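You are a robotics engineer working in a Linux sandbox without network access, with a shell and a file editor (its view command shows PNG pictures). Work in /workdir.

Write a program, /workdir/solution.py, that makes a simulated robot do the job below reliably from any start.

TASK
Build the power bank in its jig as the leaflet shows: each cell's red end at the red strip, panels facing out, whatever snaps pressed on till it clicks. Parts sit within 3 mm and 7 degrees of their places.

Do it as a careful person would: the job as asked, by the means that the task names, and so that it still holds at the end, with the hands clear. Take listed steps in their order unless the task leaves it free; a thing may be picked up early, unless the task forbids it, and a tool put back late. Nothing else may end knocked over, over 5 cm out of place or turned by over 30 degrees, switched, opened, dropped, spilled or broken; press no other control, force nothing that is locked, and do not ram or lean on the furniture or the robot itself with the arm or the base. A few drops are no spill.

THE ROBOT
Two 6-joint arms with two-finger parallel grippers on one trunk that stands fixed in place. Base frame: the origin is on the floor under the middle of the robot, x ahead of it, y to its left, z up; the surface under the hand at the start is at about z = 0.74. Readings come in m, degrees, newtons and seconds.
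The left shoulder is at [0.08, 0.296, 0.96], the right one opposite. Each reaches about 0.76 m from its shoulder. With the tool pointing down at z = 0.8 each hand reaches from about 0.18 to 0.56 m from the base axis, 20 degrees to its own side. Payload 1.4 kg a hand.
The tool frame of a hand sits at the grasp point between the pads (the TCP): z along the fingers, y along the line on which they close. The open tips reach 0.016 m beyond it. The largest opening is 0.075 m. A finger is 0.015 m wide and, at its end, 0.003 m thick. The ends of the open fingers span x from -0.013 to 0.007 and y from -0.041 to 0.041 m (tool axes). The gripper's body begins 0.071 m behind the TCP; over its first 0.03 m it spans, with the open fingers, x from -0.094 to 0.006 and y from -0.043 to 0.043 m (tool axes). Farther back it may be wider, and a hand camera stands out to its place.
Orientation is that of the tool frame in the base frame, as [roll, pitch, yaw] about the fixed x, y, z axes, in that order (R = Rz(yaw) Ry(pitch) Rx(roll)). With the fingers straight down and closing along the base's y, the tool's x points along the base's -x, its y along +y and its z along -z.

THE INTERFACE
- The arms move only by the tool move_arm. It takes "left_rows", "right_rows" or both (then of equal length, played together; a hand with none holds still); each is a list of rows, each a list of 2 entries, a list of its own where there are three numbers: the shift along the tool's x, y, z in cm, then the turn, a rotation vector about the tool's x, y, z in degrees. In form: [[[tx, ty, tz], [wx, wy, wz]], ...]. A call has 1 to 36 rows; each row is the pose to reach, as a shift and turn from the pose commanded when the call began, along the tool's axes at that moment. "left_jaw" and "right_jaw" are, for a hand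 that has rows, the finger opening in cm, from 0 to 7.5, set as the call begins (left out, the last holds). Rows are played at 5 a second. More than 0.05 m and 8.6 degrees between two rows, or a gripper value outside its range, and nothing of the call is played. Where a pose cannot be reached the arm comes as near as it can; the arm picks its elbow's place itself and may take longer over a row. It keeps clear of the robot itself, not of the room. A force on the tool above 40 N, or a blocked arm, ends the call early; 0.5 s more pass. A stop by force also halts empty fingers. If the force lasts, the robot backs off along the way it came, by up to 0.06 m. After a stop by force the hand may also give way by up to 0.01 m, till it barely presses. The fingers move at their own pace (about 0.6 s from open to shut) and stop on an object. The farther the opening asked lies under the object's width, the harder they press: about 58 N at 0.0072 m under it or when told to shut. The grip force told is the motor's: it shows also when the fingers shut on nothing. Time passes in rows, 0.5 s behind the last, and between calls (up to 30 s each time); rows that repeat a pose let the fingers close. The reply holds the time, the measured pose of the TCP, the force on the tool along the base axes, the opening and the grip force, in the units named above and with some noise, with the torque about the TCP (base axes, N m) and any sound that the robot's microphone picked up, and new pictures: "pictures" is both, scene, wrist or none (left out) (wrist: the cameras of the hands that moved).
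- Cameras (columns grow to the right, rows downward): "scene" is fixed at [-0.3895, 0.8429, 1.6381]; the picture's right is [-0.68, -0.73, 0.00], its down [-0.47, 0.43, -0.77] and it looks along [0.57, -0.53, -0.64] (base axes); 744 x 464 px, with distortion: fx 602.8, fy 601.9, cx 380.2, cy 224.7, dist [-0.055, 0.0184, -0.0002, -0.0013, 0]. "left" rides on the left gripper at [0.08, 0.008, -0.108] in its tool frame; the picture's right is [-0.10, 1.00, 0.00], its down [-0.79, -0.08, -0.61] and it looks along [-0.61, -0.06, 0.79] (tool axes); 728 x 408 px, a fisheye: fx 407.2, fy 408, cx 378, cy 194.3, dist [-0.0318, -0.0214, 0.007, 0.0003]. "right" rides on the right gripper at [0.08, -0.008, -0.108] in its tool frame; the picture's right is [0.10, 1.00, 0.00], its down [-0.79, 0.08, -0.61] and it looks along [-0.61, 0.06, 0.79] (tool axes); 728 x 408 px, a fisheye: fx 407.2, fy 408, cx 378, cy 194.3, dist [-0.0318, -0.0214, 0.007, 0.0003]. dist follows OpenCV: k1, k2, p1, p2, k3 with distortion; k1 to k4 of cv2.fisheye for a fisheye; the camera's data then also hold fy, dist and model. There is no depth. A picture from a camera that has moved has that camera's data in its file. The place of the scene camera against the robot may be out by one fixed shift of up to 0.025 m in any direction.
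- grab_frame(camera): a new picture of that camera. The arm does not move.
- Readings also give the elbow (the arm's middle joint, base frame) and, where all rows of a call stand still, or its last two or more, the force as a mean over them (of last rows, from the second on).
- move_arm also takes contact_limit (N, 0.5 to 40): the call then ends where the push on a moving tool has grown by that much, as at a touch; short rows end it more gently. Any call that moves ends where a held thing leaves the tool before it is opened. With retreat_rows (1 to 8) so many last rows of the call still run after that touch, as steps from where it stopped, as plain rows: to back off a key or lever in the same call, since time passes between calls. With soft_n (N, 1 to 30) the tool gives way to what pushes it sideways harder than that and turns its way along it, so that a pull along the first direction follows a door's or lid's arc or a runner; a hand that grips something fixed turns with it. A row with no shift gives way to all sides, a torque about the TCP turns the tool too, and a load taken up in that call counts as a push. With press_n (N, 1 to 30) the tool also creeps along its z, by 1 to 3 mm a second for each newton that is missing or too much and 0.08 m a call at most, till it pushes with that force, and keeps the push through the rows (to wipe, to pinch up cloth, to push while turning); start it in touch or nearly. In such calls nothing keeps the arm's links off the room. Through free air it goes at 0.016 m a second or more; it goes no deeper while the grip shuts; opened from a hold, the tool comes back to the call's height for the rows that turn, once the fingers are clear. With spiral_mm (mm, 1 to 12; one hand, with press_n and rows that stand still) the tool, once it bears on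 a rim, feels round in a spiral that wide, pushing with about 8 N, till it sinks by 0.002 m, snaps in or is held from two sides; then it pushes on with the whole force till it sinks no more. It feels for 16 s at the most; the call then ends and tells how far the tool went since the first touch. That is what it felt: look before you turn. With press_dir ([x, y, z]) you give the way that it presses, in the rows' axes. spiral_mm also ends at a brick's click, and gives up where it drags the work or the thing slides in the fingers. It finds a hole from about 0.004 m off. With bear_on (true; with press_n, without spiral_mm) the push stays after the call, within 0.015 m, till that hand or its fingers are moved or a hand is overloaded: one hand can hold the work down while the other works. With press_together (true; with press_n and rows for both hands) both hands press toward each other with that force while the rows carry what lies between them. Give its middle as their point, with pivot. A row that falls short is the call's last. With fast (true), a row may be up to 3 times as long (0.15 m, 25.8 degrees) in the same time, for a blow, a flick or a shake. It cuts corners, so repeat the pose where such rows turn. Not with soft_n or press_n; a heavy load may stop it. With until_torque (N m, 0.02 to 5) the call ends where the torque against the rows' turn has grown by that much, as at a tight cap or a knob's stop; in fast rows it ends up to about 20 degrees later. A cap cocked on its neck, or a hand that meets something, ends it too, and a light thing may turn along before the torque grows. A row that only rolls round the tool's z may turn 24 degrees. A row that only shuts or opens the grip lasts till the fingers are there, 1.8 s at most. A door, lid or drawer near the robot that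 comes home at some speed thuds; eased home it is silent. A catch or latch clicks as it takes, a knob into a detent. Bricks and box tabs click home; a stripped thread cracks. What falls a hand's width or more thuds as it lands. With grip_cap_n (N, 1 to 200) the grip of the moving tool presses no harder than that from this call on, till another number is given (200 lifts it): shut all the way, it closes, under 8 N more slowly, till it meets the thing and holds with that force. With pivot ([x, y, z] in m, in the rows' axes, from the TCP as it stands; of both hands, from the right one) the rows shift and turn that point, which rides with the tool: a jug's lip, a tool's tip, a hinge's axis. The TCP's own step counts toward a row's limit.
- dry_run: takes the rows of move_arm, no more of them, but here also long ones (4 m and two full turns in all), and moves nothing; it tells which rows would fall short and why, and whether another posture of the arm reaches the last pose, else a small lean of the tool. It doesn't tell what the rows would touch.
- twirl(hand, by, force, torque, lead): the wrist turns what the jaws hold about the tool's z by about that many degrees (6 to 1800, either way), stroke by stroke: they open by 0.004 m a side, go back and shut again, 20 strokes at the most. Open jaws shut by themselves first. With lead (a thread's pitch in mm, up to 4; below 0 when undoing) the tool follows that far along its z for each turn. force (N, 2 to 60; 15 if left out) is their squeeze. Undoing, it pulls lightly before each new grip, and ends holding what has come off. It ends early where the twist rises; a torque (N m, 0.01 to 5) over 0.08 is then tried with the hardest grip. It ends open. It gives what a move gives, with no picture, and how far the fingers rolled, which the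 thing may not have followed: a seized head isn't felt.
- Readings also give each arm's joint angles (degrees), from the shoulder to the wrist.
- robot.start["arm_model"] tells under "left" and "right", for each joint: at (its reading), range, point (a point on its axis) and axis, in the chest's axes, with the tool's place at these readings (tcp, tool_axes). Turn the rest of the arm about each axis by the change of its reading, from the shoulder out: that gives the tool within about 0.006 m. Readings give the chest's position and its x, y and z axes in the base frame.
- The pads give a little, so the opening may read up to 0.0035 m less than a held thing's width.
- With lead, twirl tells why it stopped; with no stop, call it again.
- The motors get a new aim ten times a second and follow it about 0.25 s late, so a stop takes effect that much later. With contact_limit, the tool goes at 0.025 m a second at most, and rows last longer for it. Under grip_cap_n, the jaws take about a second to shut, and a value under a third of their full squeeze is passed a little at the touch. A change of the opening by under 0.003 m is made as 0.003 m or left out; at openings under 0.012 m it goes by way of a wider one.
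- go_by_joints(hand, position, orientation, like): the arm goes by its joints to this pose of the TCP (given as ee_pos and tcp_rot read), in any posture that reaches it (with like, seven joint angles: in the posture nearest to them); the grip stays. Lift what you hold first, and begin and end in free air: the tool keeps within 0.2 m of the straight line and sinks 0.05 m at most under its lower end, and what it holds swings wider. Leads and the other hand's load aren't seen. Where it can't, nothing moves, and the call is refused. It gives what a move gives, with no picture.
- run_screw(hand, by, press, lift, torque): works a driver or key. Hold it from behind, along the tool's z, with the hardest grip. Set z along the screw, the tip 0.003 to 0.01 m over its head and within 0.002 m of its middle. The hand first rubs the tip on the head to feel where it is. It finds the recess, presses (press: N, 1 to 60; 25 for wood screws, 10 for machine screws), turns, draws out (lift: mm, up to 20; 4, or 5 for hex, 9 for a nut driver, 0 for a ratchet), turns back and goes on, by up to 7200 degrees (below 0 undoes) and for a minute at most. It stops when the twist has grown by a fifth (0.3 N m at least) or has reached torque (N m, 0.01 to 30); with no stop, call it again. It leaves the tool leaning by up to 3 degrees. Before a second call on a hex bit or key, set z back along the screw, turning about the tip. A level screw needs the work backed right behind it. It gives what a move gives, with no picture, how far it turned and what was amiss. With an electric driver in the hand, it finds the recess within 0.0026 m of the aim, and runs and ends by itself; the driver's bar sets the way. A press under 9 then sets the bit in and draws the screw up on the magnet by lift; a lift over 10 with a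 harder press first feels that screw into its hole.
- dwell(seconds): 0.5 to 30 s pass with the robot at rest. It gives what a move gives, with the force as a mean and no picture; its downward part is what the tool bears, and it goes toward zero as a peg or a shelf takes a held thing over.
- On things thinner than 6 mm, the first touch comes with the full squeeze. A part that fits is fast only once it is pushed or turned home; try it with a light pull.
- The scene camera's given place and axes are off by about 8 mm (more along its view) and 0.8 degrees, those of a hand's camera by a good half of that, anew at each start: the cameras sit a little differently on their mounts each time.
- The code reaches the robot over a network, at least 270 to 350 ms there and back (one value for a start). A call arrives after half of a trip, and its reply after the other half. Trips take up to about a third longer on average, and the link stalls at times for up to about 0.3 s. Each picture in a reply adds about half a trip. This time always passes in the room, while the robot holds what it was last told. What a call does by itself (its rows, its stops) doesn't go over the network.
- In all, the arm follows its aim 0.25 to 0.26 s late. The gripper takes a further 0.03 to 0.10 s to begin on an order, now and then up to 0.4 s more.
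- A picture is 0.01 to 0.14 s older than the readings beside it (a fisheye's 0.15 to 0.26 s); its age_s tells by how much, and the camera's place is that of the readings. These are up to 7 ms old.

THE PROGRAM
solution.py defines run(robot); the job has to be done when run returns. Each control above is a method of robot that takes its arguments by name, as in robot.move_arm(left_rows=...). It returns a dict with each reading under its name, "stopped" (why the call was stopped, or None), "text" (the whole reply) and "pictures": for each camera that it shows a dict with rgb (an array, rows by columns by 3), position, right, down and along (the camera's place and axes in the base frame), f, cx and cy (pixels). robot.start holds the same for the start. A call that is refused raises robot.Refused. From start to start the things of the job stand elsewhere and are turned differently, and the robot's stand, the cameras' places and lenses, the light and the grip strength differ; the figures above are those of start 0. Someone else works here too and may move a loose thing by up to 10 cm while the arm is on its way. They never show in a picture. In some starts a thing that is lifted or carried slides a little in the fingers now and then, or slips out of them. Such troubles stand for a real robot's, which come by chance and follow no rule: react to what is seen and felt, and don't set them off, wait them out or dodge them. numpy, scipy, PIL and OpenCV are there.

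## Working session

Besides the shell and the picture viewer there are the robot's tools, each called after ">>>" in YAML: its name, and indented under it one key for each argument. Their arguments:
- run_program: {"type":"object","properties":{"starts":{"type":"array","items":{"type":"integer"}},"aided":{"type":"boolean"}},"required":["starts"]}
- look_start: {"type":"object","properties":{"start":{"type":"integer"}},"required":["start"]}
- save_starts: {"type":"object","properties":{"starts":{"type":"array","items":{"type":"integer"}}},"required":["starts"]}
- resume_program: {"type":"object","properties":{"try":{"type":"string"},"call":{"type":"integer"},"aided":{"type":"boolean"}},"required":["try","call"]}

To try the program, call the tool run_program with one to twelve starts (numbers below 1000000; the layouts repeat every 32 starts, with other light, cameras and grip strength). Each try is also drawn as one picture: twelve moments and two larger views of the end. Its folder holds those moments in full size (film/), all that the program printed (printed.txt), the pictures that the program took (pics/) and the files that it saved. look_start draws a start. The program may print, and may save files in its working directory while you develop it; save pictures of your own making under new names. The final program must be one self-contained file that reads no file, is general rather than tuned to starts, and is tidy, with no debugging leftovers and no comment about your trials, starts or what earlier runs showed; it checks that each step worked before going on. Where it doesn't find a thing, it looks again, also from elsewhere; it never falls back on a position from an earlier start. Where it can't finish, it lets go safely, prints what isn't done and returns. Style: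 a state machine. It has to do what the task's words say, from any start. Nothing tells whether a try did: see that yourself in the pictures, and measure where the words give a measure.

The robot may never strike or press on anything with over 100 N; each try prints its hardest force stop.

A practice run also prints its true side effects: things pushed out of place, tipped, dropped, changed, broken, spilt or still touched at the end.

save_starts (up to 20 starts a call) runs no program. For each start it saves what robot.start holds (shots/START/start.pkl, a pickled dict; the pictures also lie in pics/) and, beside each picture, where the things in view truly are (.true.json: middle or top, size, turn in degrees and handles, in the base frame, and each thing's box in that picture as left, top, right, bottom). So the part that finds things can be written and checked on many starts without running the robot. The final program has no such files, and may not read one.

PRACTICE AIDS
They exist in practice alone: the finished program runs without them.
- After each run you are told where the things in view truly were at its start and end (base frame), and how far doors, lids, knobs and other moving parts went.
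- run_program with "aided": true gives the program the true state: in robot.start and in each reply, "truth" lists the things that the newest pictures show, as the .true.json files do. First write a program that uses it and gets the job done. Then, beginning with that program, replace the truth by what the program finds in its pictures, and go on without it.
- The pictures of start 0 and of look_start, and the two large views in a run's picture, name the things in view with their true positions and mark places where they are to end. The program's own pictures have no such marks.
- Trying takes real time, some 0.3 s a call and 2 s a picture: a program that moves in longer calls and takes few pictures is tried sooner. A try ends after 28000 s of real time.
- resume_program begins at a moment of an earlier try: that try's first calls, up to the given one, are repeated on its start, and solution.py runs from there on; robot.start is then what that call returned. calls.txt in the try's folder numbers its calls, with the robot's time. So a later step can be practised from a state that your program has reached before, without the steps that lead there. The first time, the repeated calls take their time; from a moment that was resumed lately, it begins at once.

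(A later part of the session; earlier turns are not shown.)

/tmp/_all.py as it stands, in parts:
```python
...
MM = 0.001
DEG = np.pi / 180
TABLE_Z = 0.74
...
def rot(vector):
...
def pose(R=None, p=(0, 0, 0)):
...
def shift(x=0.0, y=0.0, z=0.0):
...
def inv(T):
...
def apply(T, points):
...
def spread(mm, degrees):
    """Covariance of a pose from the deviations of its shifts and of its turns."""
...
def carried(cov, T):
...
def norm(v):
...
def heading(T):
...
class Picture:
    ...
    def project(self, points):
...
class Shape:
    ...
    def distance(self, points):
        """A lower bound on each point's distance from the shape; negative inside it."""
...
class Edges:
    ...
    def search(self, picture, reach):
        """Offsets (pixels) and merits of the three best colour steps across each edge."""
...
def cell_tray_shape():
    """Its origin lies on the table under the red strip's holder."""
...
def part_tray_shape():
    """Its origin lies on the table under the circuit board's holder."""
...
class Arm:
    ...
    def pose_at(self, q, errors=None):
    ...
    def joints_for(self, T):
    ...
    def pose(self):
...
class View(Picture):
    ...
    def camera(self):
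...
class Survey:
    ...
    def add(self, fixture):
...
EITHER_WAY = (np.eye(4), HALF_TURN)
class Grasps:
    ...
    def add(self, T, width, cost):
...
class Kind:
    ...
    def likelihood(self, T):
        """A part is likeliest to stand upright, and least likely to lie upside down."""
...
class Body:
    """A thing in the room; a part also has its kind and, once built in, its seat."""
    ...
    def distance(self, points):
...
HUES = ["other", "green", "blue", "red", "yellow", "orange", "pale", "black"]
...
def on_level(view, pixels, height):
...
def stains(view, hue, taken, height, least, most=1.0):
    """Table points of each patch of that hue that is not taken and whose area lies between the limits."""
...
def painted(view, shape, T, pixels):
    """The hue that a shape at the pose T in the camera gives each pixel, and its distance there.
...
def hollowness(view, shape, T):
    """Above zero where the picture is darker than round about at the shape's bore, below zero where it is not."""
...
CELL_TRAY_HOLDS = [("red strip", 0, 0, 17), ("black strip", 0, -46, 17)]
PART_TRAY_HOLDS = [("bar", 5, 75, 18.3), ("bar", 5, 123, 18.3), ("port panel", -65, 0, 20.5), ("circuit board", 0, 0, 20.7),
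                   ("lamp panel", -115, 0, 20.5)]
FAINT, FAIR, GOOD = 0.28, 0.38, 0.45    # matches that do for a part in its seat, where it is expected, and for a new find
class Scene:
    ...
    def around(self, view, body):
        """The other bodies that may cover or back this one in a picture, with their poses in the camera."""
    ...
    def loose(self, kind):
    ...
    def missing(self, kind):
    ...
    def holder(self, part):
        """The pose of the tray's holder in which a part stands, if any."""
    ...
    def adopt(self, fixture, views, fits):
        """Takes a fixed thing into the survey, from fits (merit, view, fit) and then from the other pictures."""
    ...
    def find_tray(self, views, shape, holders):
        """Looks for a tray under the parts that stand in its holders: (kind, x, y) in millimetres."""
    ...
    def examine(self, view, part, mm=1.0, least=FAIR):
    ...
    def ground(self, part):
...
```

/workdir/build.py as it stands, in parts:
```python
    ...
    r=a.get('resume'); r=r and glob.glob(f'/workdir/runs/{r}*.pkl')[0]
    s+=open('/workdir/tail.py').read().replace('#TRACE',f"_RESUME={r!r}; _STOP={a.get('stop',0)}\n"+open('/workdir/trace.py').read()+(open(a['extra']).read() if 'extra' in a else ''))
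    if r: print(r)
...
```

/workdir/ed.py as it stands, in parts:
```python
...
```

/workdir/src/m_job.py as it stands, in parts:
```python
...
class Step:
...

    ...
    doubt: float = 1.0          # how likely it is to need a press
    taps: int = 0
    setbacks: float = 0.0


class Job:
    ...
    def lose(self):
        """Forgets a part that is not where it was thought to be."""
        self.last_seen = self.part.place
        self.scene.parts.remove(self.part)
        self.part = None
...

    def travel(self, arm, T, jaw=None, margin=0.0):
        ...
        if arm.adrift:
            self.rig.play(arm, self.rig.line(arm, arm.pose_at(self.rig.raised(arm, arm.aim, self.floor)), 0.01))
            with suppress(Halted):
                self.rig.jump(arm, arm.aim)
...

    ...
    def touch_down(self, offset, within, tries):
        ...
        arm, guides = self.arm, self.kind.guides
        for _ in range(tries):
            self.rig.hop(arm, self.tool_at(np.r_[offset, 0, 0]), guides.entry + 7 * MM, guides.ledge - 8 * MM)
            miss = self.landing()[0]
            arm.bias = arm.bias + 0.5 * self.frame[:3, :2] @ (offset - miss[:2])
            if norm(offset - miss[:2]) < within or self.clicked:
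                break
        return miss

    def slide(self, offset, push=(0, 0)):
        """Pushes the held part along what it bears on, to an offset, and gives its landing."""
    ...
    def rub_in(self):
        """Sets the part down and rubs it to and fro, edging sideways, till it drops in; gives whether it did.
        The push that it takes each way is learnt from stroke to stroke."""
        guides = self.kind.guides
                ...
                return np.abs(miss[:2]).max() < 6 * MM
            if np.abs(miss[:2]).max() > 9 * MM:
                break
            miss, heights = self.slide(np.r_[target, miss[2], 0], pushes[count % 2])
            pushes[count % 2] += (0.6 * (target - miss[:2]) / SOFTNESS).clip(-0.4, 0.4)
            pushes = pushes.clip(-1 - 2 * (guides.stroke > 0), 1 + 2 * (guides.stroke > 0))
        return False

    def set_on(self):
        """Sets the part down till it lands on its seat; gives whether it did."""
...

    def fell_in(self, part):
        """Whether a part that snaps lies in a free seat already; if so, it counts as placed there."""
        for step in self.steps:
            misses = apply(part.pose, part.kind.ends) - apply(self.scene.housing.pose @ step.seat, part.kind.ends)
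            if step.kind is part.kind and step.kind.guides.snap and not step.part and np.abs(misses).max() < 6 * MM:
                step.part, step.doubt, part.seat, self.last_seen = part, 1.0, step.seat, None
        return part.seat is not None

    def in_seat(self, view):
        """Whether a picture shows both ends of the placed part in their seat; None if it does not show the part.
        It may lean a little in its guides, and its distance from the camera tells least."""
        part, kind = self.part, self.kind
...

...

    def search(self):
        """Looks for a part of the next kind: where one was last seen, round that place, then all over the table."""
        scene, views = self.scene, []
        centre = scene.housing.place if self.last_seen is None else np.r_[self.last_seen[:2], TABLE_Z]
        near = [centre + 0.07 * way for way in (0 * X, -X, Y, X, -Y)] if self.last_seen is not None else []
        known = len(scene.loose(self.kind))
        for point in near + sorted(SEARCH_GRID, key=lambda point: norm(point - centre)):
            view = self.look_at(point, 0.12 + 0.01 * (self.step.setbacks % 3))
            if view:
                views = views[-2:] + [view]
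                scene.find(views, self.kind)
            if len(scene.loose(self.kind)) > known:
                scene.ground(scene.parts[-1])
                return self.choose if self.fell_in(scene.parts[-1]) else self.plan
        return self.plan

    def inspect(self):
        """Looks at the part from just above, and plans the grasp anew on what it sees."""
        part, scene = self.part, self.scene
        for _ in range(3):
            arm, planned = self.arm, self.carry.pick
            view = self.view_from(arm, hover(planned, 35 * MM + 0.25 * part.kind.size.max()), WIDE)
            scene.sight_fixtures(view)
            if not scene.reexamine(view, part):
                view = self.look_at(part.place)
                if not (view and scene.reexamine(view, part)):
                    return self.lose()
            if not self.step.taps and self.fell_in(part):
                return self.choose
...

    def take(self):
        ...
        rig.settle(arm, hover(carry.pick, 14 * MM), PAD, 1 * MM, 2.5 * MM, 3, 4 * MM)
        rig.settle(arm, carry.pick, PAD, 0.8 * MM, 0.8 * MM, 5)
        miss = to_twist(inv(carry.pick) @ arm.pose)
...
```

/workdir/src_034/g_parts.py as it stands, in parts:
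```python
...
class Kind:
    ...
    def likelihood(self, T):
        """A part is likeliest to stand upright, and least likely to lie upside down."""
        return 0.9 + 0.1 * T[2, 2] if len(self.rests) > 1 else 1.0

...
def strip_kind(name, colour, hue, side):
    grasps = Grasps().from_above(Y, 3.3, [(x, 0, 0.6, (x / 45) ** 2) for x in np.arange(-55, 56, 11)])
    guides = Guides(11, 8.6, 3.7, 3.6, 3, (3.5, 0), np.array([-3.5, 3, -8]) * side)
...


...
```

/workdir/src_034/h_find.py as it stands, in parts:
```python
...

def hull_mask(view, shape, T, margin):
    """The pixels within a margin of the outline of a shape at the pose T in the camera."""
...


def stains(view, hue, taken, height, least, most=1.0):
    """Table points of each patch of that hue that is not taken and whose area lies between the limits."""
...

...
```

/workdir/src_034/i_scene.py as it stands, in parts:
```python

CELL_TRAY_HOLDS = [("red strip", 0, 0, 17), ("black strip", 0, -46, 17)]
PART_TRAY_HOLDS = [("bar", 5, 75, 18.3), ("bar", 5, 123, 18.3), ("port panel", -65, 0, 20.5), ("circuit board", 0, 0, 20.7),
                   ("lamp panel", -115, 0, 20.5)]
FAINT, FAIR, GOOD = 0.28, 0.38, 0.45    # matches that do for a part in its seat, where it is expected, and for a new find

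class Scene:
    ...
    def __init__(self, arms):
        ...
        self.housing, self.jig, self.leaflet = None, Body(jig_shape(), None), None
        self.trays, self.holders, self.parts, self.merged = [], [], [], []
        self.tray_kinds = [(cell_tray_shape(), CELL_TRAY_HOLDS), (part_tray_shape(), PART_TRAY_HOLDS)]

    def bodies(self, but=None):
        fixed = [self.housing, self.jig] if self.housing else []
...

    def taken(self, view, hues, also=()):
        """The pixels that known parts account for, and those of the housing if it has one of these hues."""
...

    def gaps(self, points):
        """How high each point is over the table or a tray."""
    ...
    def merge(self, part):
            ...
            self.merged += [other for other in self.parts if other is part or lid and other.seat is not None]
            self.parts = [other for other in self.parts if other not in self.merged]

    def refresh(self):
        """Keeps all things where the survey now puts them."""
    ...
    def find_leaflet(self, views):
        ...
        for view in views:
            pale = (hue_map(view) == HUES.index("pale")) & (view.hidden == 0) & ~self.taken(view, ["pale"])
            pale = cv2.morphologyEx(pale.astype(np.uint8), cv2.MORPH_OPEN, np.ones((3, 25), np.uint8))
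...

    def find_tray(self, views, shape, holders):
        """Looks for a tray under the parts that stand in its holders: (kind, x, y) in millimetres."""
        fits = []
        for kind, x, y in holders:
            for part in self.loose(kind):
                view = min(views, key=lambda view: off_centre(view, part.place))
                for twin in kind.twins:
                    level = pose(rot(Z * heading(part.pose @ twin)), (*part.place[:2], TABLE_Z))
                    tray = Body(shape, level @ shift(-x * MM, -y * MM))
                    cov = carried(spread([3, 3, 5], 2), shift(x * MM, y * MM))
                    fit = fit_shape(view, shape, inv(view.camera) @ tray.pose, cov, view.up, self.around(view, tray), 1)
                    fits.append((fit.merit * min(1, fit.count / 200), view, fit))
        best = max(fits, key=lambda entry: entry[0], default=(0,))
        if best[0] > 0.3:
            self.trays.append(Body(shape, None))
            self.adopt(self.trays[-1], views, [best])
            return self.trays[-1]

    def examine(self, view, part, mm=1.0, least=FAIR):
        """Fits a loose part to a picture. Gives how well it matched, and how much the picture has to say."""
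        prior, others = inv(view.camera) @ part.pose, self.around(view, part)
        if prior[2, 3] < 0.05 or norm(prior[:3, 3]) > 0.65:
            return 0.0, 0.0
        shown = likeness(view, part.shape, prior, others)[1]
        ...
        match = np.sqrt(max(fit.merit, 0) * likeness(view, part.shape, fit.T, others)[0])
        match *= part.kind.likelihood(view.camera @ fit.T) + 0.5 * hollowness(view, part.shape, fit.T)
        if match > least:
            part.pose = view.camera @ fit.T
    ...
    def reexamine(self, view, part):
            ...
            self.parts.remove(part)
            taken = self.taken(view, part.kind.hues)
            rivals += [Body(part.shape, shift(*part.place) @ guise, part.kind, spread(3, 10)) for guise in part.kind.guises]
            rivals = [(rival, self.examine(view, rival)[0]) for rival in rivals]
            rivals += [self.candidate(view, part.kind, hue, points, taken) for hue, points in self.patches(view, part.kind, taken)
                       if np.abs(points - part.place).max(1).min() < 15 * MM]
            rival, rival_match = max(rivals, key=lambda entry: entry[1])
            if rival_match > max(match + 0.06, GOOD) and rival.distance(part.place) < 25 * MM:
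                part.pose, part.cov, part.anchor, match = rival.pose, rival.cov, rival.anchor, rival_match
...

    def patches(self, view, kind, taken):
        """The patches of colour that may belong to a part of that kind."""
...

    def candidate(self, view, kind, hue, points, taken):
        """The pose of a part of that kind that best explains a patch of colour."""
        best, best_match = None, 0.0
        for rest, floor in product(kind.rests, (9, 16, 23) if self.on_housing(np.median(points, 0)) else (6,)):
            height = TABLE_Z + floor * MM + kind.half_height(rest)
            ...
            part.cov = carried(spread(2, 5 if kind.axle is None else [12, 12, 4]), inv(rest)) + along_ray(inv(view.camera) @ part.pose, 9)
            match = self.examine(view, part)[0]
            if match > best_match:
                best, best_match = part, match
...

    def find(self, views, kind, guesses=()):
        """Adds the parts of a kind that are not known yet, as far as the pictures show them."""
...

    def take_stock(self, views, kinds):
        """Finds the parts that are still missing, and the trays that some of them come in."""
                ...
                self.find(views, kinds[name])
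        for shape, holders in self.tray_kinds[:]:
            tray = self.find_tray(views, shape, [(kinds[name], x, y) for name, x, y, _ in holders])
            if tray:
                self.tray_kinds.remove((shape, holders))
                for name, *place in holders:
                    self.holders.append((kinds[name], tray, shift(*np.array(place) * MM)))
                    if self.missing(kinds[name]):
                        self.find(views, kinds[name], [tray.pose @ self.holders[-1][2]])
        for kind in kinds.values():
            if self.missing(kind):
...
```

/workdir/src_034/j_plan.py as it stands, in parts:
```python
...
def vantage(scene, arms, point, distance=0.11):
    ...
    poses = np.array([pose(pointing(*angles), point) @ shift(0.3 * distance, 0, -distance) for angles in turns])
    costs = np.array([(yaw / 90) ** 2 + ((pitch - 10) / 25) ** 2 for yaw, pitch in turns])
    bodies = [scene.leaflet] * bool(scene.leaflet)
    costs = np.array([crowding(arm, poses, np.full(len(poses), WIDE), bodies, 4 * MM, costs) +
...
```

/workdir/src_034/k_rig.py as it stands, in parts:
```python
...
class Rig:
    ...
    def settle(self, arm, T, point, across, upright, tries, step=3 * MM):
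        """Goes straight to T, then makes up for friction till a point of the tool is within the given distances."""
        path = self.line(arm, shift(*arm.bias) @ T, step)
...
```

```bash
cd /workdir && cat tbut.py; cat tinsp.py; cat tail.py | head -70; python3 - <<'E'
import json,glob
for s in range(32):
    T={}
    for f in glob.glob(f'/workdir/shots/{s}/pics/*.true.json'):
        d=json.load(open(f)); d=d if isinstance(d,list) else d.get('things',d)
        for t in d: T[t['name']]=t
    print(s,[(n[:6],round(t.get('tilt',0)),round(t['centre'][2],3)) for n,t in T.items() if 'button' in n or 'display' in n],end='; ')
E
```

```text
from tinsp import *
for run,n,l,m,t in cases('button',sys.argv[1:]):
    if run=='021_start21': continue
    j=state(run,n,'take'); v=view_of(j,run,n); p=j.part; p.shape=p.kind.shape; out=[]; t0=time.time()
    for rest,yaws in ((np.eye(4),[0]),(turn(Y,np.pi),[0]),(turn(Y,np.pi/2),range(0,360,30))):
        for y in yaws:
            T=pose(rot(Z*y*DEG),p.place)@rest
            b=Body(p.shape,T,p.kind,carried(spread(2,[3,3,12]),inv(rest))+along_ray(inv(v.camera)@T,5))
            j.scene.parts=[q for q in j.scene.parts if q is not p]
            out.append(j.scene.examine(v,b)[0])
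    print(run,re.search(r' t\d+',l)[0],V(out[:2],2),'|',V(out[2:],2),f'{time.time()-t0:.1f}s')
from off import *
import re
def cases(name,runs):
    for d in sorted(sum([glob.glob(f"runs/{r}"+("" if "start" in r else "_*")) for r in runs],[])):
        try: L=open(d+'/trace.txt').read().split('\n')
        except: continue
        for k,l in enumerate(L):
            w=l.split()
            if len(w)>7 and w[1]=='inspect' and w[2]==name:
                t=[x for x in L[k+1:k+9] if 'gauge d' in x and 'true' in x]
                yield d[5:],int(w[0][1:-1]),l,(int(t[0].split()[0][1:-1]) if t else None),(t[0] if t else '')
def crop(run,call,v,p,r=45,s=3):
    c=v.project(apply(inv(v.camera),p)).astype(int); im=np.pad(cv2.imread(log(run)[1][call]),((r,r),(r,r),(0,0)))[c[1]:c[1]+2*r,c[0]:c[0]+2*r][::-1,::-1]
    return cv2.resize(im,None,fx=s,fy=s,interpolation=cv2.INTER_CUBIC)
class Hunch: pass
import off; off.Hunch=Hunch
if __name__=='__main__':
    ims=[]
    for run,n,l,m,t in cases(sys.argv[1],sys.argv[2:]):
        j=state(run,n,'take'); v=view_of(j,run,n); ims.append(crop(run,n,v,j.part.place,36,2.6)); cv2.putText(ims[-1],run.replace('start','')+re.search(r' t\d+',l)[0],(2,12),0,.45,(255,255,255),1)
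        if m: 
            j=state(run,m); v=view_of(j,run,m); ims.append(crop(run,m,v,v.arm.held[:3,3],36,2.6))
    save(ims,cols=8)


# ================= development shim
import pickle as _pk, time as _time, os as _os, io as _io, sys as _sys
np.set_printoptions(precision=3, suppress=True, linewidth=170)
_U=np.r_[[1e3]*3,[1/DEG]*3]
_KNOWN=('ee_pos','tcp_rot','contact_force','ft_torque','width','gripper_force','joint angles','elbow','mean force','chest','joints allow','stops so far')
_TN={'lid':'power bank lid','bar':'yellow cell bar','cell':'green cell','red strip':'red contact strip','black strip':'black contact strip','port panel':'orange port panel','circuit board':'green circuit board','lamp panel':'white lamp panel','display':'charge display','button':'red lamp button'}
class _Dev:
    n=0; log=None; lines=[]; truth=[]; job=None; last=None
def _say(*a):
    _Dev.lines.append(f'[{_Dev.n}] '+' '.join(map(str,a)))
    with open('trace.txt','a') as f: f.write(_Dev.lines[-1]+'\n')
def _v(x,d=1): return ' '.join(f'{v:.{d}f}' for v in np.ravel(x))
class _Robot:
    def __init__(s,robot): s._r=robot; s.start=robot.start; s.Refused=robot.Refused; _Dev.log=[]
    def __getattr__(s,name):
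        def f(**k):
            r=getattr(s._r,name)(**k); _Dev.n+=1; _Dev.last=r; r['wall']=_time.time()
            _Dev.log.append((name,k,{**r,'pictures':{c:{a:b for a,b in p.items() if a!='rgb'} for c,p in (r.get('pictures') or {}).items()}}))
            if r.get('truth'): _Dev.truth=r['truth']
            x=[l for l in r['text'].split('\n') if not l.startswith('t:') and not any(w in l.split(':')[0] for w in _KNOWN) and 'picture' not in l and l.strip()]
            if x: _say('   !!',' / '.join(x)[:300])
            return r
        return f
class _P(_pk.Pickler):
    def persistent_id(s,o):
        if isinstance(o,_Robot): return ('robot',)
        if isinstance(o,Kind): return ('kind',o.name)
        if isinstance(o,type) and globals().get(o.__name__) is o and o.__module__==Job.__module__: return ('cls',o.__name__)
        if isinstance(o,View) and not any(o is g[0] for g in getattr(_Dev.job,'glances',[])): return ('none',)
    def reducer_override(s,o):
        if type(o).__module__==Job.__module__ and not isinstance(o,type) and not callable(o): return (_os.path.basename.__call__ and __import__('copyreg').__newobj__ and __import__('copyreg')._reconstructor,(type(o),object,None),o.__dict__)
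        return NotImplemented
class _UP(_pk.Unpickler):
    def persistent_load(s,p):
        return s.robot if p[0]=='robot' else s.kinds[p[1]] if p[0]=='kind' else globals()[p[1]] if p[0]=='cls' else None
def _dump(job,state):
    _os.makedirs('st',exist_ok=True)
    with open(f'st/{_Dev.n:04d}_{state}.pkl','wb') as f: _P(f).dump(job)
def _load(path,robot=None):
    u=_UP(open(path,'rb')); u.robot=robot; u.kinds=kinds_in_order(); return u.load()
def _true(part):
    c=[t for t in _Dev.truth if t['name']==_TN[part.kind.name]]
    if not c: return ''
    t=min(c,key=lambda t:norm(part.place-t['centre']))
    return f"true {_v(np.array(t['centre'])*1e3,0)} y{t['yaw']:.0f} t{t['tilt']} (est {_v(part.place*1e3)})"
def _wrap(cls,name,after):
    old=getattr(cls,name,None)
    if old is None: return
    def new(self,*a,**k):
        r=old(self,*a,**k); after(self,r,*a,**k); return r
    new.__name__=name; setattr(cls,name,new)
def _state(name):
    old=getattr(Job,name)
    def new(self):
        _dump(self,name); t=_time.process_time(); r=old(self); _report(self,name,r,_time.process_time()-t); return r
    new.__name__=name; setattr(Job,name,new)
#TRACE
def run(robot):
    rb=_Robot(robot)
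    try:
        if _RESUME:
            job=_load(_RESUME,rb); _Dev.n=int(_os.path.basename(_RESUME)[:4]); state=getattr(job,_os.path.basename(_RESUME)[5:-4])
        else:
            job=Job(rb); state=job.overview
        _Dev.job=job; _setup(job); job.run(state)
    finally:
        _pk.dump(_Dev.log,open('log.pkl','wb'))
0 [('charge', 0, 0.747), ('red la', 0, 0.753)]; 1 [('charge', 0, 0.755), ('red la', 0, 0.745)]; 2 [('charge', 0, 0.755), ('red la', 90, 0.747)]; 3 [('charge', 0, 0.747), ('red la', 0, 0.745)]; 4 [('charge', 0, 0.747), ('red la', 0, 0.745)]; 5 [('charge', 0, 0.747), ('red la', 0, 0.753)]; 6 [('charge', 0, 0.747), ('red la', 0, 0.753)]; 7 [('charge', 0, 0.747), ('red la', 0, 0.745)]; 8 [('charge', 0, 0.747), ('red la', 0, 0.745)]; 9 [('charge', 0, 0.747), ('red la', 0, 0.745)]; 10 [('charge', 0, 0.755), ('red la', 0, 0.745)]; 11 [('charge', 0, 0.747), ('red la', 0, 0.745)]; 12 [('charge', 0, 0.755), ('red la', 0, 0.745)]; 13 [('charge', 0, 0.747), ('red la', 0, 0.745)]; 14 [('charge', 0, 0.747), ('red la', 0, 0.745)]; 15 [('charge', 0, 0.747), ('red la', 0, 0.745)]; 16 [('charge', 90, 0.747), ('red la', 0, 0.745)]; 17 [('charge', 0, 0.747), ('red la', 0, 0.745)]; 18 [('charge', 0, 0.747), ('red la', 0, 0.745)]; 19 [('charge', 0, 0.747), ('red la', 0, 0.745)]; 20 [('charge', 0, 0.747), ('red la', 0, 0.745)]; 21 [('charge', 0, 0.747), ('red la', 0, 0.745)]; 22 [('charge', 0, 0.747), ('red la', 0, 0.745)]; 23 [('charge', 0, 0.747), ('red la', 0, 0.745)]; 24 [('charge', 0, 0.747), ('red la', 15, 0.75)]; 25 [('charge', 0, 0.747), ('red la', 0, 0.745)]; 26 [('charge', 0, 0.747), ('red la', 0, 0.745)]; 27 [('charge', 0, 0.747), ('red la', 0, 0.753)]; 28 [('charge', 0, 0.747), ('red la', 0, 0.745)]; 29 [('charge', 0, 0.747), ('red la', 0, 0.745)]; 30 [('charge',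 90, 0.747), ('red la', 0, 0.745)]; 31 [('charge', 0, 0.747), ('red la', 0, 0.753)]; 
```

```bash
cd /workdir && cat > t1.py <<'E'
from off import *
for d in sorted(glob.glob('runs/034_*')):
    run=d[5:]
    for f in sorted(glob.glob(d+'/st/*_take.pkl')):
        n=int(os.path.basename(f)[:4]); j=state(run,n,'take')
        if j.kind.name not in('button','display'): continue
        v=view_of(j,run,n); p=j.part; j.scene.parts.remove(p)
        rivals=[Body(p.shape,shift(*p.place)@g,p.kind,spread(3,10)) for g in p.kind.guises] if p.kind.name=='button' else [Body(p.shape,p.pose@g,p.kind,spread(3,10)) for g in (np.eye(4),)+tuple(p.kind.guises)]
        m=[j.scene.examine(v,r)[0] for r in rivals]
        up=[r.pose[2,2] for r in rivals]
        raw=[a/p.kind.likelihood(r.pose) for a,r in zip(m,rivals)]
        print(run,n,p.kind.name,true(p)[:30],'| upright',V(max([a for a,u in zip(raw,up) if u>.7]+[0]),2),'side',V(max([a for a,u in zip(raw,up) if u<.7]+[0]),2),'est up',V(p.pose[2,2],2),flush=True)
E
timeout 500 python3 t1.py
```

```text
034_start64 361 display true 576 -205 747 y156 t0 (est | upright 0.68 side 0.00 est up 1.00
034_start64 519 button true 371 -338 753 y13 t0 (est  | upright 0.77 side 0.64 est up 1.00
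034_start66 346 display true 543 -408 755 y-7 t0 (est  | upright 0.71 side 0.00 est up 1.00
034_start66 497 button true 655 -328 747 y75 t90 (est | upright 0.60 side 0.69 est up 0.98
034_start69 302 display true 354 -188 747 y150 t0 (est | upright 0.70 side 0.00 est up 1.00
034_start69 643 button true 493 -402 753 y86 t0 (est  | upright 0.67 side 0.50 est up 1.00
034_start70 431 display true 305 -68 747 y56 t0 (est 3 | upright 0.63 side 0.00 est up 1.00
034_start70 618 button true 586 -159 753 y152 t0 (est | upright 0.66 side 0.56 est up 1.00
034_start74 360 display true 470 -401 755 y26 t0 (est  | upright 0.69 side 0.00 est up 1.00
034_start74 735 button true 592 -530 745 y-7 t0 (est  | upright 0.74 side 0.62 est up 1.00
034_start76 343 display true 558 -341 755 y-109 t0 (es | upright 0.64 side 0.00 est up 1.00
034_start76 522 button true 305 -232 745 y92 t0 (est  | upright 0.69 side 0.59 est up 1.00
034_start77 388 display true 622 -358 747 y-66 t0 (est | upright 0.48 side 0.00 est up 1.00
034_start77 551 button true 646 -160 745 y73 t0 (est  | upright 0.66 side 0.48 est up 1.00
034_start84 325 display true 396 -189 747 y-112 t0 (es | upright 0.48 side 0.00 est up 1.00
034_start84 572 button true 483 -412 745 y77 t0 (est  | upright 0.75 side 0.61 est up 1.00
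034_start84 593 button true 355 70 745 y-59 t0 (est 3 | upright 0.77 side 0.62 est up 1.00
```

```bash
cd /workdir && cat > e1.py <<'E'
from ed import *
# 1 settle
sub('k_rig','''till a point of the tool is within the given distances."""''','''till a point of the tool is within the given distances,
        which grow from try to try."""''')
sub('k_rig','''        for _ in range(tries):
            self.play(arm, path)
            miss = apply(T, point) - apply(arm.pose, point)
            arm.bias = (arm.bias + 0.8 * miss).clip(-8 * MM, 8 * MM)
            if (np.abs(miss) < [across, across, upright]).all():
                break
            path = [arm.joints_for(shift(*arm.bias) @ T)]
        return miss
''','''        for count in range(tries):
            self.play(arm, path)
            miss = apply(T, point) - apply(arm.pose, point)
            arm.bias = (arm.bias + 0.65 * miss).clip(-8 * MM, 8 * MM)
            if (np.abs(miss) / 1.12 ** count < [across, across, upright]).all():
                break
            path = [arm.joints_for(shift(*arm.bias) @ T)]
''')
sub('m_job','PAD, 0.8 * MM, 0.8 * MM, 5)','PAD, 0.7 * MM, 0.7 * MM, 10)')
sub('g_parts','[(x, 0, 0.6, (x / 45) ** 2)','[(x, 0, 1.1, (x / 45) ** 2)')
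sub('m_job','''        The push that it takes each way is learnt from stroke to stroke."""''','''        The push that it takes each way is learnt from stroke to stroke. A part that cannot be laid aside
        also counts as in if, in a later round, it has sunk a little and will not be edged any more."""''')
sub('m_job','''            if np.abs(miss[:2]).max() > 9 * MM:
                break
''','''            if np.abs(miss[:2]).max() > 9 * MM:
                return False
''')
sub('m_job','''1 + 2 * (guides.stroke > 0))
        return False
''','''1 + 2 * (guides.stroke > 0))
        caught = norm((target - miss[:2])[guides.stroke == 0]) > 4 * MM and (ledge - heights).mean() > 1.5 * MM
        return caught and self.rounds > 0 and not self.kind.stands
''')
# 3 fell_in
cut('m_job','    def fell_in(self, part):','    def in_seat','''    def fell_in(self, part):
        """Whether a part lies in a free seat already; if so, it counts as placed there."""
        for step in self.steps:
            misses = apply(part.pose, part.kind.ends) - apply(self.scene.housing.pose @ step.seat, part.kind.ends)
            if step.kind is part.kind and not step.part and np.abs(misses).max() < 6 * MM:
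                self.step, self.part, self.last_seen = step, part, None
                step.part, step.doubt, part.seat = part, 1.0, step.seat
                return True
        return False

''')
sub('m_job','''            if not self.step.taps and self.fell_in(part):''','''            if part.kind.guides.snap and not self.step.taps and self.fell_in(part):''')
# 6 search
cut('m_job','    def search(self):','    def inspect','''    def search(self):
        """Looks for a part of the next kind: where one was last seen, round that place, then all over the table.
        What may be one is looked at from nearer by, and a poorer match will do after a search in vain."""
        scene, kind, views, followed = self.scene, self.kind, [], []
        centre = scene.housing.place if self.last_seen is None else np.r_[self.last_seen[:2], TABLE_Z]
        near = [centre + 0.07 * way for way in (0 * X, -X, Y, X, -Y)] if self.last_seen is not None else []
        spots = near + sorted(SEARCH_GRID, key=lambda point: norm(point - centre))
        known, least = len(scene.loose(kind)), GOOD if self.step.searches == 0 else FAIR
        while spots:
            lead = scene.lead(kind, followed) if len(followed) < 6 else None
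            if lead:
                followed.append(lead)
            view = self.look_at(lead.place, 0.08) if lead else self.look_at(spots.pop(0), 0.12 + 0.01 * (self.step.setbacks % 3))
            if view:
                views = views[-2:] + [view]
                scene.find(views[-1:] if lead else views, kind, [lead.pose] if lead else [], least if lead else GOOD)
            if len(scene.loose(kind)) > known:
                scene.ground(scene.parts[-1])
                if not self.fell_in(scene.parts[-1]):
                    return self.plan
                return self.choose if kind.guides.snap else self.check
        self.step.searches += 1
        return self.plan

''')
sub('m_job','''    taps: int = 0
''','''    taps: int = 0
    searches: int = 0           # in vain
''')
sub('m_job','''        self.last_seen = self.part.place
''','''        self.last_seen, self.scene.leads = self.part.place, []
''')
# scene
sub('i_scene','''        self.trays, self.holders, self.parts, self.merged = [], [], [], []
''','''        self.trays, self.holders, self.parts, self.merged = [], [], [], []
        self.leads = []                 # what matched a part too poorly to be taken for one, with the match
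        self.floors = (9, 16, 23)       # the heights (mm) at which a thing may lie on the housing
''')
cut('i_scene','    def taken(self','    def gaps','''    def taken(self, view, hue, also=()):
        """The pixels in which known things may account for a hue; shade and glare may lie anywhere on the housing."""
        to_camera = inv(view.camera)
        mask = hue_mask(view, self.housing.shape, to_camera @ self.housing.pose, hue, 5 * MM)
        for body in [self.housing, self.jig] * (hue in ("pale", "black")) + self.parts + list(also):
            mask |= hull_mask(view, body.shape, to_camera @ body.pose, 2.5 * MM)
        return mask

''')
sub('i_scene','''            self.parts = [other for other in self.parts if other not in self.merged]
''','''            self.parts = [other for other in self.parts if other not in self.merged]
            self.floors = (38,) if lid else self.floors
''')
sub('i_scene','''~self.taken(view, ["pale"])''','''~self.taken(view, "pale")''')
sub('i_scene','''            taken = self.taken(view, part.kind.hues)
''','')
sub('i_scene','''            rivals += [self.candidate(view, part.kind, hue, points, taken) for hue, points in self.patches(view, part.kind, taken)
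''','''            rivals += [self.candidate(view, part.kind, hue, points, taken) for hue, points, taken in self.patches(view, part.kind)
''')
sub('i_scene','max(match + 0.06, GOOD)','max(match + 0.03, GOOD)')
sub('g_parts','0.9 + 0.1 * T[2, 2]','0.95 + 0.05 * T[2, 2]')
cut('i_scene','    def patches(self','    def candidate','''    def patches(self, view, kind, also=()):
        """The patches of colour that may belong to a part of that kind, with the pixels that are accounted for."""
        for hue in kind.hues:
            taken = self.taken(view, hue, also)
            for points in stains(view, hue, taken, TABLE_Z + 12 * MM, kind.area, 60 * kind.area):
                yield hue, points, taken

''')
sub('i_scene','(9, 16, 23) if self.on_housing','self.floors if self.on_housing')
sub('i_scene','''            match = self.examine(view, part)[0]
            if match > best_match:''','''            match = self.examine(view, part, least=FAINT)[0]
            if match > best_match:''')
cut('i_scene','    def find(self','    def take_stock','''    def find(self, views, kind, guesses=(), least=GOOD):
        """Adds the parts of a kind that are not known yet, as far as the pictures show them."""
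        found = [Body(kind.shape, T, kind, spread(2, 1.5)) for T in guesses]
        merits, tried = [self.confirm(views, part) for part in found], set()
        for view in views * 2:
            if sum(merit > 0.55 for merit in merits) >= self.missing(kind) + (not guesses):
                break
            for hue, points, taken in self.patches(view, kind, [part for part, merit in zip(found, merits) if merit > GOOD]):
                mark = (view, tuple(points.mean(0).round(2)))
                if mark in tried or self.leaflet and self.leaflet.distance(np.median(points, 0)) < 0:
                    continue
                tried.add(mark)
                part, match = self.candidate(view, kind, hue, points, taken)
                if match > FAINT:
                    found.append(part)
                    merits.append(self.confirm(views, part) if match > least else match)
        for merit, part in sorted(zip(merits, found), key=lambda entry: -entry[0]):
            if merit > least and self.missing(kind) and all(other.distance(part.place) > 0 for other in self.parts):
                self.parts.append(part)
            elif merit > FAINT:
                self.leads.append((merit, part))

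    def lead(self, kind, followed):
        """The likeliest lead to a part of that kind, apart from the known parts and from the leads followed."""
        leads = [(merit, part) for merit, part in self.leads if part.kind is kind and
                 all(other.distance(part.place) > 0 for other in self.parts) and
                 all(norm(other.place - part.place) > 25 * MM for other in followed)]
        return max(leads, key=lambda entry: entry[0], default=(0, None))[1]

''')
cut('i_scene','    def find_tray(self','    def examine','''    def find_tray(self, views, shape, holders):
        """Looks for a tray under the parts that may stand in its holders: (kind, place on the tray)."""
        fits = []
        for kind, at in holders:
            for part in self.loose(kind):
                view = min(views, key=lambda view: off_centre(view, part.place))
                place = on_level(view, view.project(apply(inv(view.camera), part.place[None])), TABLE_Z + at[2, 3])[0]
                level = Body(kind.shape, pose(rot(Z * heading(part.pose)), place), kind, spread([3, 3, 1.5], [0.5, 0.5, 4]))
                self.parts.remove(part)
                self.examine(view, level)
                self.parts.append(part)
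                for twin in EITHER_WAY:
                    tray = Body(shape, pose(rot(Z * heading(level.pose @ twin)), level.place) @ inv(at))
                    cov = carried(spread([3, 3, 5], 2), at)
                    fit = fit_shape(view, shape, inv(view.camera) @ tray.pose, cov, view.up, self.around(view, tray), 1)
                    fits.append((fit.merit * min(1, fit.count / 200), view, fit))
        best = max(fits, key=lambda entry: entry[0], default=(0,))
        if best[0] > 0.3:
            self.trays.append(Body(shape, None))
            self.adopt(self.trays[-1], views, [best])
            return self.trays[-1]

''')
cut('i_scene','        for shape, holders in self.tray_kinds[:]:','        for kind in kinds.values():','''        for shape, holds in TRAYS:
            holders = [(kinds[name], shift(*np.array(place) * MM)) for name, *place in holds]
            tray = self.find_tray(views, shape, holders)
            for kind, at in holders if tray else ():
                self.holders.append((kind, tray, at))
                earlier = [part for part in self.loose(kind) if part.distance((tray.pose @ at)[:3, 3]) < 12 * MM]
                self.parts = [part for part in self.parts if part not in earlier]
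                if self.missing(kind):
                    self.find(views, kind, [tray.pose @ at] + [part.pose for part in earlier])
''')
sub('i_scene','''        self.tray_kinds = [(cell_tray_shape(), CELL_TRAY_HOLDS), (part_tray_shape(), PART_TRAY_HOLDS)]
''','')
cut('i_scene','CELL_TRAY_HOLDS = ','FAINT, FAIR','''TRAYS = [(cell_tray_shape(), [("red strip", 0, 0, 17), ("black strip", 0, -46, 17)]),        # with what they hold, and where
         (part_tray_shape(), [("bar", 5, 75, 18.3), ("bar", 5, 123, 18.3), ("port panel", -65, 0, 20.5),
                              ("circuit board", 0, 0, 20.7), ("lamp panel", -115, 0, 20.5)])]
''')
cut('h_find','def hull_mask','def stains','''def widened(view, mask, T, margin):
    """A mask, grown by a margin at the distance of the pose T in the camera."""
    return cv2.dilate(mask, np.ones((2 * int(margin * view.focal[0] / norm(T[:3, 3]) + 3) + 1,) * 2, np.uint8)) > 0


def hull_mask(view, shape, T, margin):
    """The pixels within a margin of the outline of a shape at the pose T in the camera."""
    mask = np.zeros_like(view.hidden)
    seen = apply(T, shape.points)
    pixels = view.project(seen[seen[:, 2] > 0.02])
    if len(pixels):
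        cv2.fillConvexPoly(mask, cv2.convexHull(np.round(pixels).astype(np.int32)), 1)
    return widened(view, mask, T, margin)


def hue_mask(view, shape, T, hue, margin):
    """The pixels within a margin of where a shape at the pose T in the camera shows a hue."""
    mask = np.zeros_like(view.hidden)
    pixels = 3 * np.argwhere(hull_mask(view, shape, T, 0)[::3, ::3])[:, ::-1]
    if len(pixels):
        u, v = pixels[painted(view, shape, T, pixels)[0] == HUES.index(hue)].T
        mask[v, u] = 1
    return widened(view, mask, T, margin)


''')
# keep off the shoulder
sub('j_plan','''    costs = np.array([(yaw / 90) ** 2 + ((pitch - 10) / 25) ** 2 for yaw, pitch in turns])
''','''    costs = np.array([(yaw / 90) ** 2 + ((pitch - 10) / 25) ** 2 for yaw, pitch in turns]) + 100 * (0.24 - poses[:, 0, 3]).clip(0)
''')
sub('m_job','''            self.rig.play(arm, self.rig.line(arm, arm.pose_at(self.rig.raised(arm, arm.aim, self.floor)), 0.01))
''','''            free = arm.pose_at(self.rig.raised(arm, arm.aim, self.floor))
            self.rig.play(arm, self.rig.line(arm, free, 0.01) + [arm.joints_for(shift(x=max(0.25 - free[0, 3], 0)) @ free)])
''')
E
python3 e1.py && grep -n "settle" src/*.py trace.py ex/*.py | cut -c1-170; time python3 tov.py '034_*'
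```

```text
src/k_rig.py:110:    def settle(self, arm, T, point, across, upright, tries, step=3 * MM):
src/m_job.py:254:        self.rig.settle(arm, shift(z=7 * MM) @ T, tip, 0.8 * MM, 2.5 * MM, 3, 5 * MM)
src/m_job.py:436:        rig.settle(arm, hover(carry.pick, 14 * MM), PAD, 1 * MM, 2.5 * MM, 3, 4 * MM)
src/m_job.py:437:        rig.settle(arm, carry.pick, PAD, 0.7 * MM, 0.7 * MM, 10)
src/m_job.py:453:            rig.settle(arm, gripped, PAD, 1 * MM, 1.5 * MM, 3)
src/m_job.py:494:        self.rig.settle(arm, self.tool_at((0, 0, entry + 6 * MM, 0)), inv(grasp)[:3, 3], 0.8 * MM, 2.5 * MM, 3)
trace.py:10:_wrap(Rig,'settle',lambda s,r,arm,T,*a,**k:_say('  settle',_v(r*1e3),'bias',_v(arm.bias*1e3)))
034_start64 36s trays 2 views 10  MISSING ['display']
034_start65 37s trays 2 views 10  MISSING []
034_start67 35s trays 2 views 10 bar:11 MISSING ['display']
034_start66 36s trays 2 views 10 display:3T button:3T MISSING []
034_start69 33s trays 2 views 10 display:1T MISSING []
034_start70 42s trays 2 views 10 display:2T MISSING []
034_start74 35s trays 2 views 10 bar:28 MISSING []
034_start76 36s trays 2 views 10 button:4T MISSING ['display']
034_start77 31s trays 2 views 10  MISSING ['display']
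034_start81 36s trays 2 views 10 bar:8 button:5T MISSING []
034_start84 36s trays 2 views 10  MISSING ['display']
034_start86 31s trays 2 views 10  MISSING ['display']
real	3m41.026s
user	6m56.306s
sys	0m20.005s
```

```bash
cd /workdir && cat > e1.py <<'E'
from ed import *
sub('g_parts','0.95 + 0.05 * T[2, 2]','0.9 + 0.1 * T[2, 2]')
sub('i_scene','''        match *= part.kind.likelihood(view.camera @ fit.T) + 0.5 * hollowness(view, part.shape, fit.T)
''','''        likelihood = part.kind.likelihood(view.camera @ fit.T) ** min(norm(fit.T[:3, 3]) / 0.3, 1.2)    # counts less from near by
        match *= likelihood + 0.5 * hollowness(view, part.shape, fit.T)
''')
sub('/workdir/trace.py',"""lambda s,r,arm,T,*a,**k:_say('  settle',_v(r*1e3),""","""lambda s,r,arm,T,point,*a,**k:_say('  settle',_v((apply(T,point)-apply(arm.pose,point))*1e3),""")
sub('/workdir/tov.py',"""    print(run,""","""    for k in K.values():
        if S.missing(k):
            F=[]
            while len(F)<6 and S.lead(k,F): F.append(S.lead(k,F))
            out.append(k.name+' leads '+' '.join(f"{[m for m,p in S.leads if p is f][0]:.2f}@{min([norm(f.place-x['centre']) for x in tr if x['name']==_TN[k.name]]+[9])*1e3:.0f}" for f in F))
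    print(run,""")
E
python3 e1.py; cat trace.py; cat > t1.py <<'E'
from tov import *
for run in '034_start74','034_start67':
    S,Vs,tr,K=one(run)
    for p in S.loose(K['bar']): print(V(p.place*1e3),V(heading(p.pose)/DEG),V(p.pose[2,:3],2),S.holder(p) is not None)
    for x in tr:
        if 'bar' in x['name']: print(x['centre'],x['yaw'],x['tilt'])
    for k,t,at in S.holders: print(k.name,V((t.pose@at)[:3,3]*1e3),V(heading(t.pose)/DEG))
E
python3 t1.py
```

```text
def _report(job,name,nxt,dt):
    c=job.carry; nx=nxt and nxt.__name__
    if name=='overview': _say('overview',_v(job.scene.housing.place*1e3),'trays',len(job.scene.trays),'missing',[k.name for k in job.kinds.values() if job.scene.missing(k)],f'{dt:.0f}s')
    elif name in('plan','inspect') and nx in('inspect','take'):
        G=job.part.kind.grasps.poses[c.index]
        _say(name.upper() if name=='plan' else name,job.part.kind.name.replace(' ','_'),c.arm.hand,f'c{c.cost:.1f}','final' if c.final else 'DETOUR',f'r{round(np.arcsin(c.pick[2,1])/DEG)} p{round(np.arcsin(-c.pick[2,0])/DEG)}','at',_v(G[:3,3]*1e3,0),'open',_v(c.opening*1e3),_true(job.part) if name=='inspect' else f"t={_Dev.last['t']:.0f}",f'{dt:.0f}s')
    elif (name,nx) in (('check','choose'),('release','choose'),('tap','choose')): _say('END',name,job.kind.name.replace(' ','_'),'done' if job.step.done else 'open',f"t={_Dev.last['t']:.0f}")
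    elif (name,nx) not in (('take','bring'),('take','put_down'),('put_down','plan'),('bring','insert'),('insert','release'),('release','check'),('choose','plan'),('choose','tap'),('choose','finish'),('finish','report'),('report',None)):
        _say('** %s -> %s'%(name,nx),'setbacks',job.step.setbacks,_true(job.part) if job.part else '')
_wrap(Rig,'settle',lambda s,r,arm,T,point,*a,**k:_say('  settle',_v((apply(T,point)-apply(arm.pose,point))*1e3),'bias',_v(arm.bias*1e3)))
_wrap(Rig,'grip',lambda s,r,arm,jaw:_say('  grip',_v(jaw*1e3),'->',_v(arm.opening*1e3),'F',_Dev.last[arm.hand+'_gripper_force']))
_wrap(Rig,'press',lambda s,r,arm,point,n:_say('  press',s.snaps>n,arm.hand,f'p{round(np.arcsin(-arm.pose[2,0])/DEG)}'))
_wrap(Job,'touch_down',lambda j,r,o,*a:_say('  hop',_v(o[:2]*1e3),'->',_v(r*_U[:4]),'ends',_v(j.landing()[1]*1e3),'F',_Dev.last[j.arm.hand+'_contact_force']))
_wrap(Job,'slide',lambda j,r,o,p=(0,0):_say('  rub',_v(o[:2]*1e3),_v(p),'->',_v(r[0]*_U[:4]),'ends',_v(r[1]*1e3),'F',_Dev.last[j.arm.hand+'_contact_force']))
_wrap(Job,'rub_in',lambda j,r:_say('  rubbed',r))
_wrap(Job,'fell_in',lambda j,r,p:r and _say('** FELL IN',_true(p)))
_ex=Scene.examine
def _examine(s,view,part,*a,**k):
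    T=part.pose; r=_ex(s,view,part,*a,**k); j=_Dev.job; by=_sys._getframe(1).f_code.co_name
    if by=='in_seat' or by=='reexamine' and r[0]>.45: _say('  '+by,_v(r,2),'d',_v(to_twist(inv(T)@part.pose)*_U),_true(part) if by=='in_seat' else '')
    return r
Scene.examine=_examine
_fs=fit_shape
def fit_shape(picture,shape,prior,cov,*a,**k):
    f=_fs(picture,shape,prior,cov,*a,**k); j=_Dev.job
    if j and j.carry and _sys._getframe(1).f_code.co_name in('gauge','sight'):
        _say('    fit','housing' if shape is j.scene.housing.shape else 'part' if j.part and shape is j.part.shape else 'tray',f'{f.score:.2f} n{f.count} d',_v(to_twist(inv(prior)@f.T)*_U))
    return f
_wrap(Job,'measure',lambda j,r,view:_say('  measure',r,_v(to_twist(inv(j.frame@j.goal)@j.arm.held)*_U),_true(j.part)))
_g=Job.gauge
def _gauge(j,view):
    g=view.arm.grasp; _g(j,view); _say('   gauge d',_v(to_twist(g@inv(view.arm.grasp))*_U),_true(j.part) if _sys._getframe(1).f_code.co_name=='take' else '')
Job.gauge=_gauge
_hi=Halted.__init__
def _halted(s,*a): _hi(s,*a); _say('** HALTED',str(a[0])[:150])
Halted.__init__=_halted
_ch=Job.choose
def choose(j):
    r=_ch(j)
    return j.finish if _STOP and j.steps.index(j.step)>=_STOP else r
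Job.choose=choose
for _n in 'overview choose plan draw_near search inspect take put_down put_aside bring insert release tap check recover give_up finish report'.split(): _state(_n)
def _setup(job): pass
034_start74 21s trays 2 views 10 bar:28 MISSING []
571.6 -322.7 760.3 94.1 0.06 -0.31 0.95 True
594.7 -312.3 778.7 99.9 0.12 -0.32 0.94 False
[0.579, -0.322, 0.758] -89.0 0
[0.627, -0.321, 0.758] -89.0 0
red strip 644.0 325.1 757.0 -80.1
black strip 598.7 317.2 757.0 -80.1
bar 575.6 -322.5 758.3 -89.0
bar 623.6 -321.7 758.3 -89.0
port panel 499.4 -253.8 760.5 -89.0
circuit board 500.6 -318.8 760.7 -89.0
lamp panel 498.6 -203.8 760.5 -89.0
034_start67 21s trays 2 views 10 bar:11 display leads 0.43@8 MISSING ['display']
505.7 -359.4 758.3 83.6 -0.00 -0.00 1.00 True
549.9 -354.2 758.5 -95.3 0.00 0.00 1.00 True
[0.51, -0.357, 0.758] -96.0 0
[0.558, -0.362, 0.758] -96.0 0
red strip 527.7 299.1 757.0 -90.2
black strip 481.7 299.2 757.0 -90.2
bar 506.5 -357.5 758.3 -96.3
bar 554.2 -362.7 758.3 -96.3
port panel 439.6 -279.7 760.5 -96.3
circuit board 432.5 -344.3 760.7 -96.3
lamp panel 445.1 -230.0 760.5 -96.3
```

```bash
cd /workdir && cat > e1.py <<'E'
from ed import *
cut('i_scene','        for merit, part in sorted(zip(merits, found)','    def lead(self','''        for merit, part in sorted(zip(merits, found), key=lambda entry: -entry[0]):
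            self.admit(part, merit, least)

    def admit(self, part, merit, least):
        """Takes a find for one of the missing parts, or else keeps it as a lead."""
        if merit > least and self.missing(part.kind) and all(other.distance(part.place) > 0 for other in self.parts):
            self.parts.append(part)
        elif merit > FAINT:
            self.leads.append((merit, part))

''')
cut('i_scene','            for kind, at in holders if tray else ():','        for kind in kinds.values():','''            if tray:
                self.parts = [part for part in self.parts if part.kind not in dict(holders)]
                for kind, at in holders:
                    self.holders.append((kind, tray, at))
                    part = Body(kind.shape, tray.pose @ at, kind, spread(2, 1.5))
                    self.admit(part, self.confirm(views, part), FAIR)
''')
sub('/workdir/tov.py',"""    for k in K.values():
""","""    out+=[p.kind.name+' not in holder' for p in S.parts if p.kind.name[-3:] in('rip','nel','bar','ard') and S.holder(p) is None]
    for k in K.values():
""")
E
python3 e1.py; time python3 tov.py '034_*'
```

```text
034_start64 30s trays 2 views 10 display leads 0.44@4 MISSING ['display']
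034_start65 34s trays 2 views 10  MISSING []
034_start66 31s trays 2 views 10 display:3T button:3T bar not in holder bar not in holder MISSING []
034_start67 28s trays 2 views 10 bar:11 display leads 0.43@8 MISSING ['display']
034_start69 32s trays 2 views 10 display:1T MISSING []
034_start70 39s trays 2 views 10 display:2T MISSING []
034_start74 41s trays 2 views 10 bar:8 bar:17 MISSING []
034_start76 37s trays 2 views 10 display leads 0.45@2 MISSING ['display']
034_start77 33s trays 2 views 10 display leads 0.41@3 MISSING ['display']
034_start81 40s trays 2 views 10 bar:8 MISSING []
034_start84 38s trays 2 views 10 display leads 0.45@6 0.30@415 MISSING ['display']
034_start86 30s trays 2 views 10 display leads 0.37@543 0.34@13 MISSING ['display']
real	3m32.591s
user	6m42.603s
sys	0m17.407s
```

```bash
cd /workdir && cat > t1.py <<'E'
from tov import *
ims=[]
for run in '034_start74','034_start66':
    S,Vs,tr,K=one(run)
    for p in S.loose(K['bar']): print(V(p.place*1e3),V(heading(p.pose)/DEG),V(p.pose[2,:3],2),S.holder(p) is not None)
    for x in tr:
        if 'bar' in x['name']: print(x['centre'],x['yaw'],x['tilt'])
    for k,t,at in S.holders[2:4]: 
        print(k.name,V((t.pose@at)[:3,3]*1e3),V(heading(t.pose)/DEG))
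        part=Body(k.shape,t.pose@at,k,spread(2,1.5)); keep=S.parts; S.parts=[p for p in keep if p.kind is not k]
        nearest = sorted(Vs, key=lambda view: -off_centre(view, part.place))[-4:]
        for v in nearest[-1:]+nearest:
            r=S.examine(v,part,2.5); print('   ',Vs.index(v),V(r,2),V(part.place*1e3),V(part.pose[2,:3],2))
        S.parts=keep
    for v in nearest[-2:]:
        ims.append(draw(v,[(p.shape,inv(v.camera)@p.pose,[]) for p in S.loose(K['bar'])],2,pad=40))
save(ims,cols=2)
E
python3 t1.py
```

```text
034_start74 22s trays 2 views 10 bar:8 bar:17 MISSING []
570.8 -321.9 758.4 -88.2 -0.00 0.01 1.00 True
609.8 -322.4 758.7 -89.3 -0.00 0.01 1.00 True
[0.579, -0.322, 0.758] -89.0 0
[0.627, -0.321, 0.758] -89.0 0
bar 575.6 -322.5 758.3 -89.0
    8 0.69 0.36 575.0 -323.0 757.7 -0.01 0.01 1.00
    3 0.60 0.12 575.1 -317.9 759.5 0.01 0.13 0.99
    7 0.65 0.26 575.4 -321.7 757.8 0.00 0.09 1.00
    9 0.59 0.25 572.5 -325.4 760.3 0.01 0.17 0.99
    8 0.61 0.38 570.8 -321.3 760.5 -0.02 0.33 0.94
bar 623.6 -321.7 758.3 -89.0
    8 0.64 0.31 622.3 -321.7 758.4 -0.01 0.04 1.00
    3 0.00 0.00 622.3 -321.7 758.4 -0.01 0.04 1.00
    7 0.61 0.22 616.1 -318.9 764.2 -0.04 0.09 1.00
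    9 0.54 0.13 619.9 -325.1 758.9 -0.01 0.19 0.98
    8 0.55 0.32 610.5 -320.7 766.3 0.04 0.35 0.93
034_start66 22s trays 2 views 10 display:3T button:3T bar not in holder bar not in holder MISSING []
576.9 -285.3 753.9 -105.5 0.00 0.40 0.92 False
624.3 -298.5 753.6 -106.0 0.00 0.42 0.91 False
[0.578, -0.283, 0.758] -105.0 0
[0.624, -0.296, 0.758] -105.0 0
bar 574.4 -283.7 758.3 -105.3
    8 0.50 0.38 573.1 -284.2 758.0 -0.01 0.06 1.00
    3 0.55 0.14 570.2 -277.6 760.2 -0.00 0.24 0.97
    9 0.71 0.24 574.0 -284.2 758.2 0.00 0.26 0.96
    7 0.56 0.27 574.3 -282.8 758.1 0.00 0.27 0.96
    8 0.58 0.39 572.8 -284.1 757.7 -0.01 0.39 0.92
bar 620.7 -296.3 758.3 -105.3
    8 0.56 0.33 621.3 -297.6 757.1 -0.00 0.04 1.00
    3 0.47 0.12 616.7 -289.8 759.7 0.00 0.23 0.97
    7 0.56 0.22 617.7 -293.7 761.0 0.00 0.25 0.97
    9 0.60 0.16 621.3 -295.3 757.2 0.01 0.23 0.97
    8 0.55 0.32 620.1 -297.3 756.9 -0.01 0.42 0.91
```

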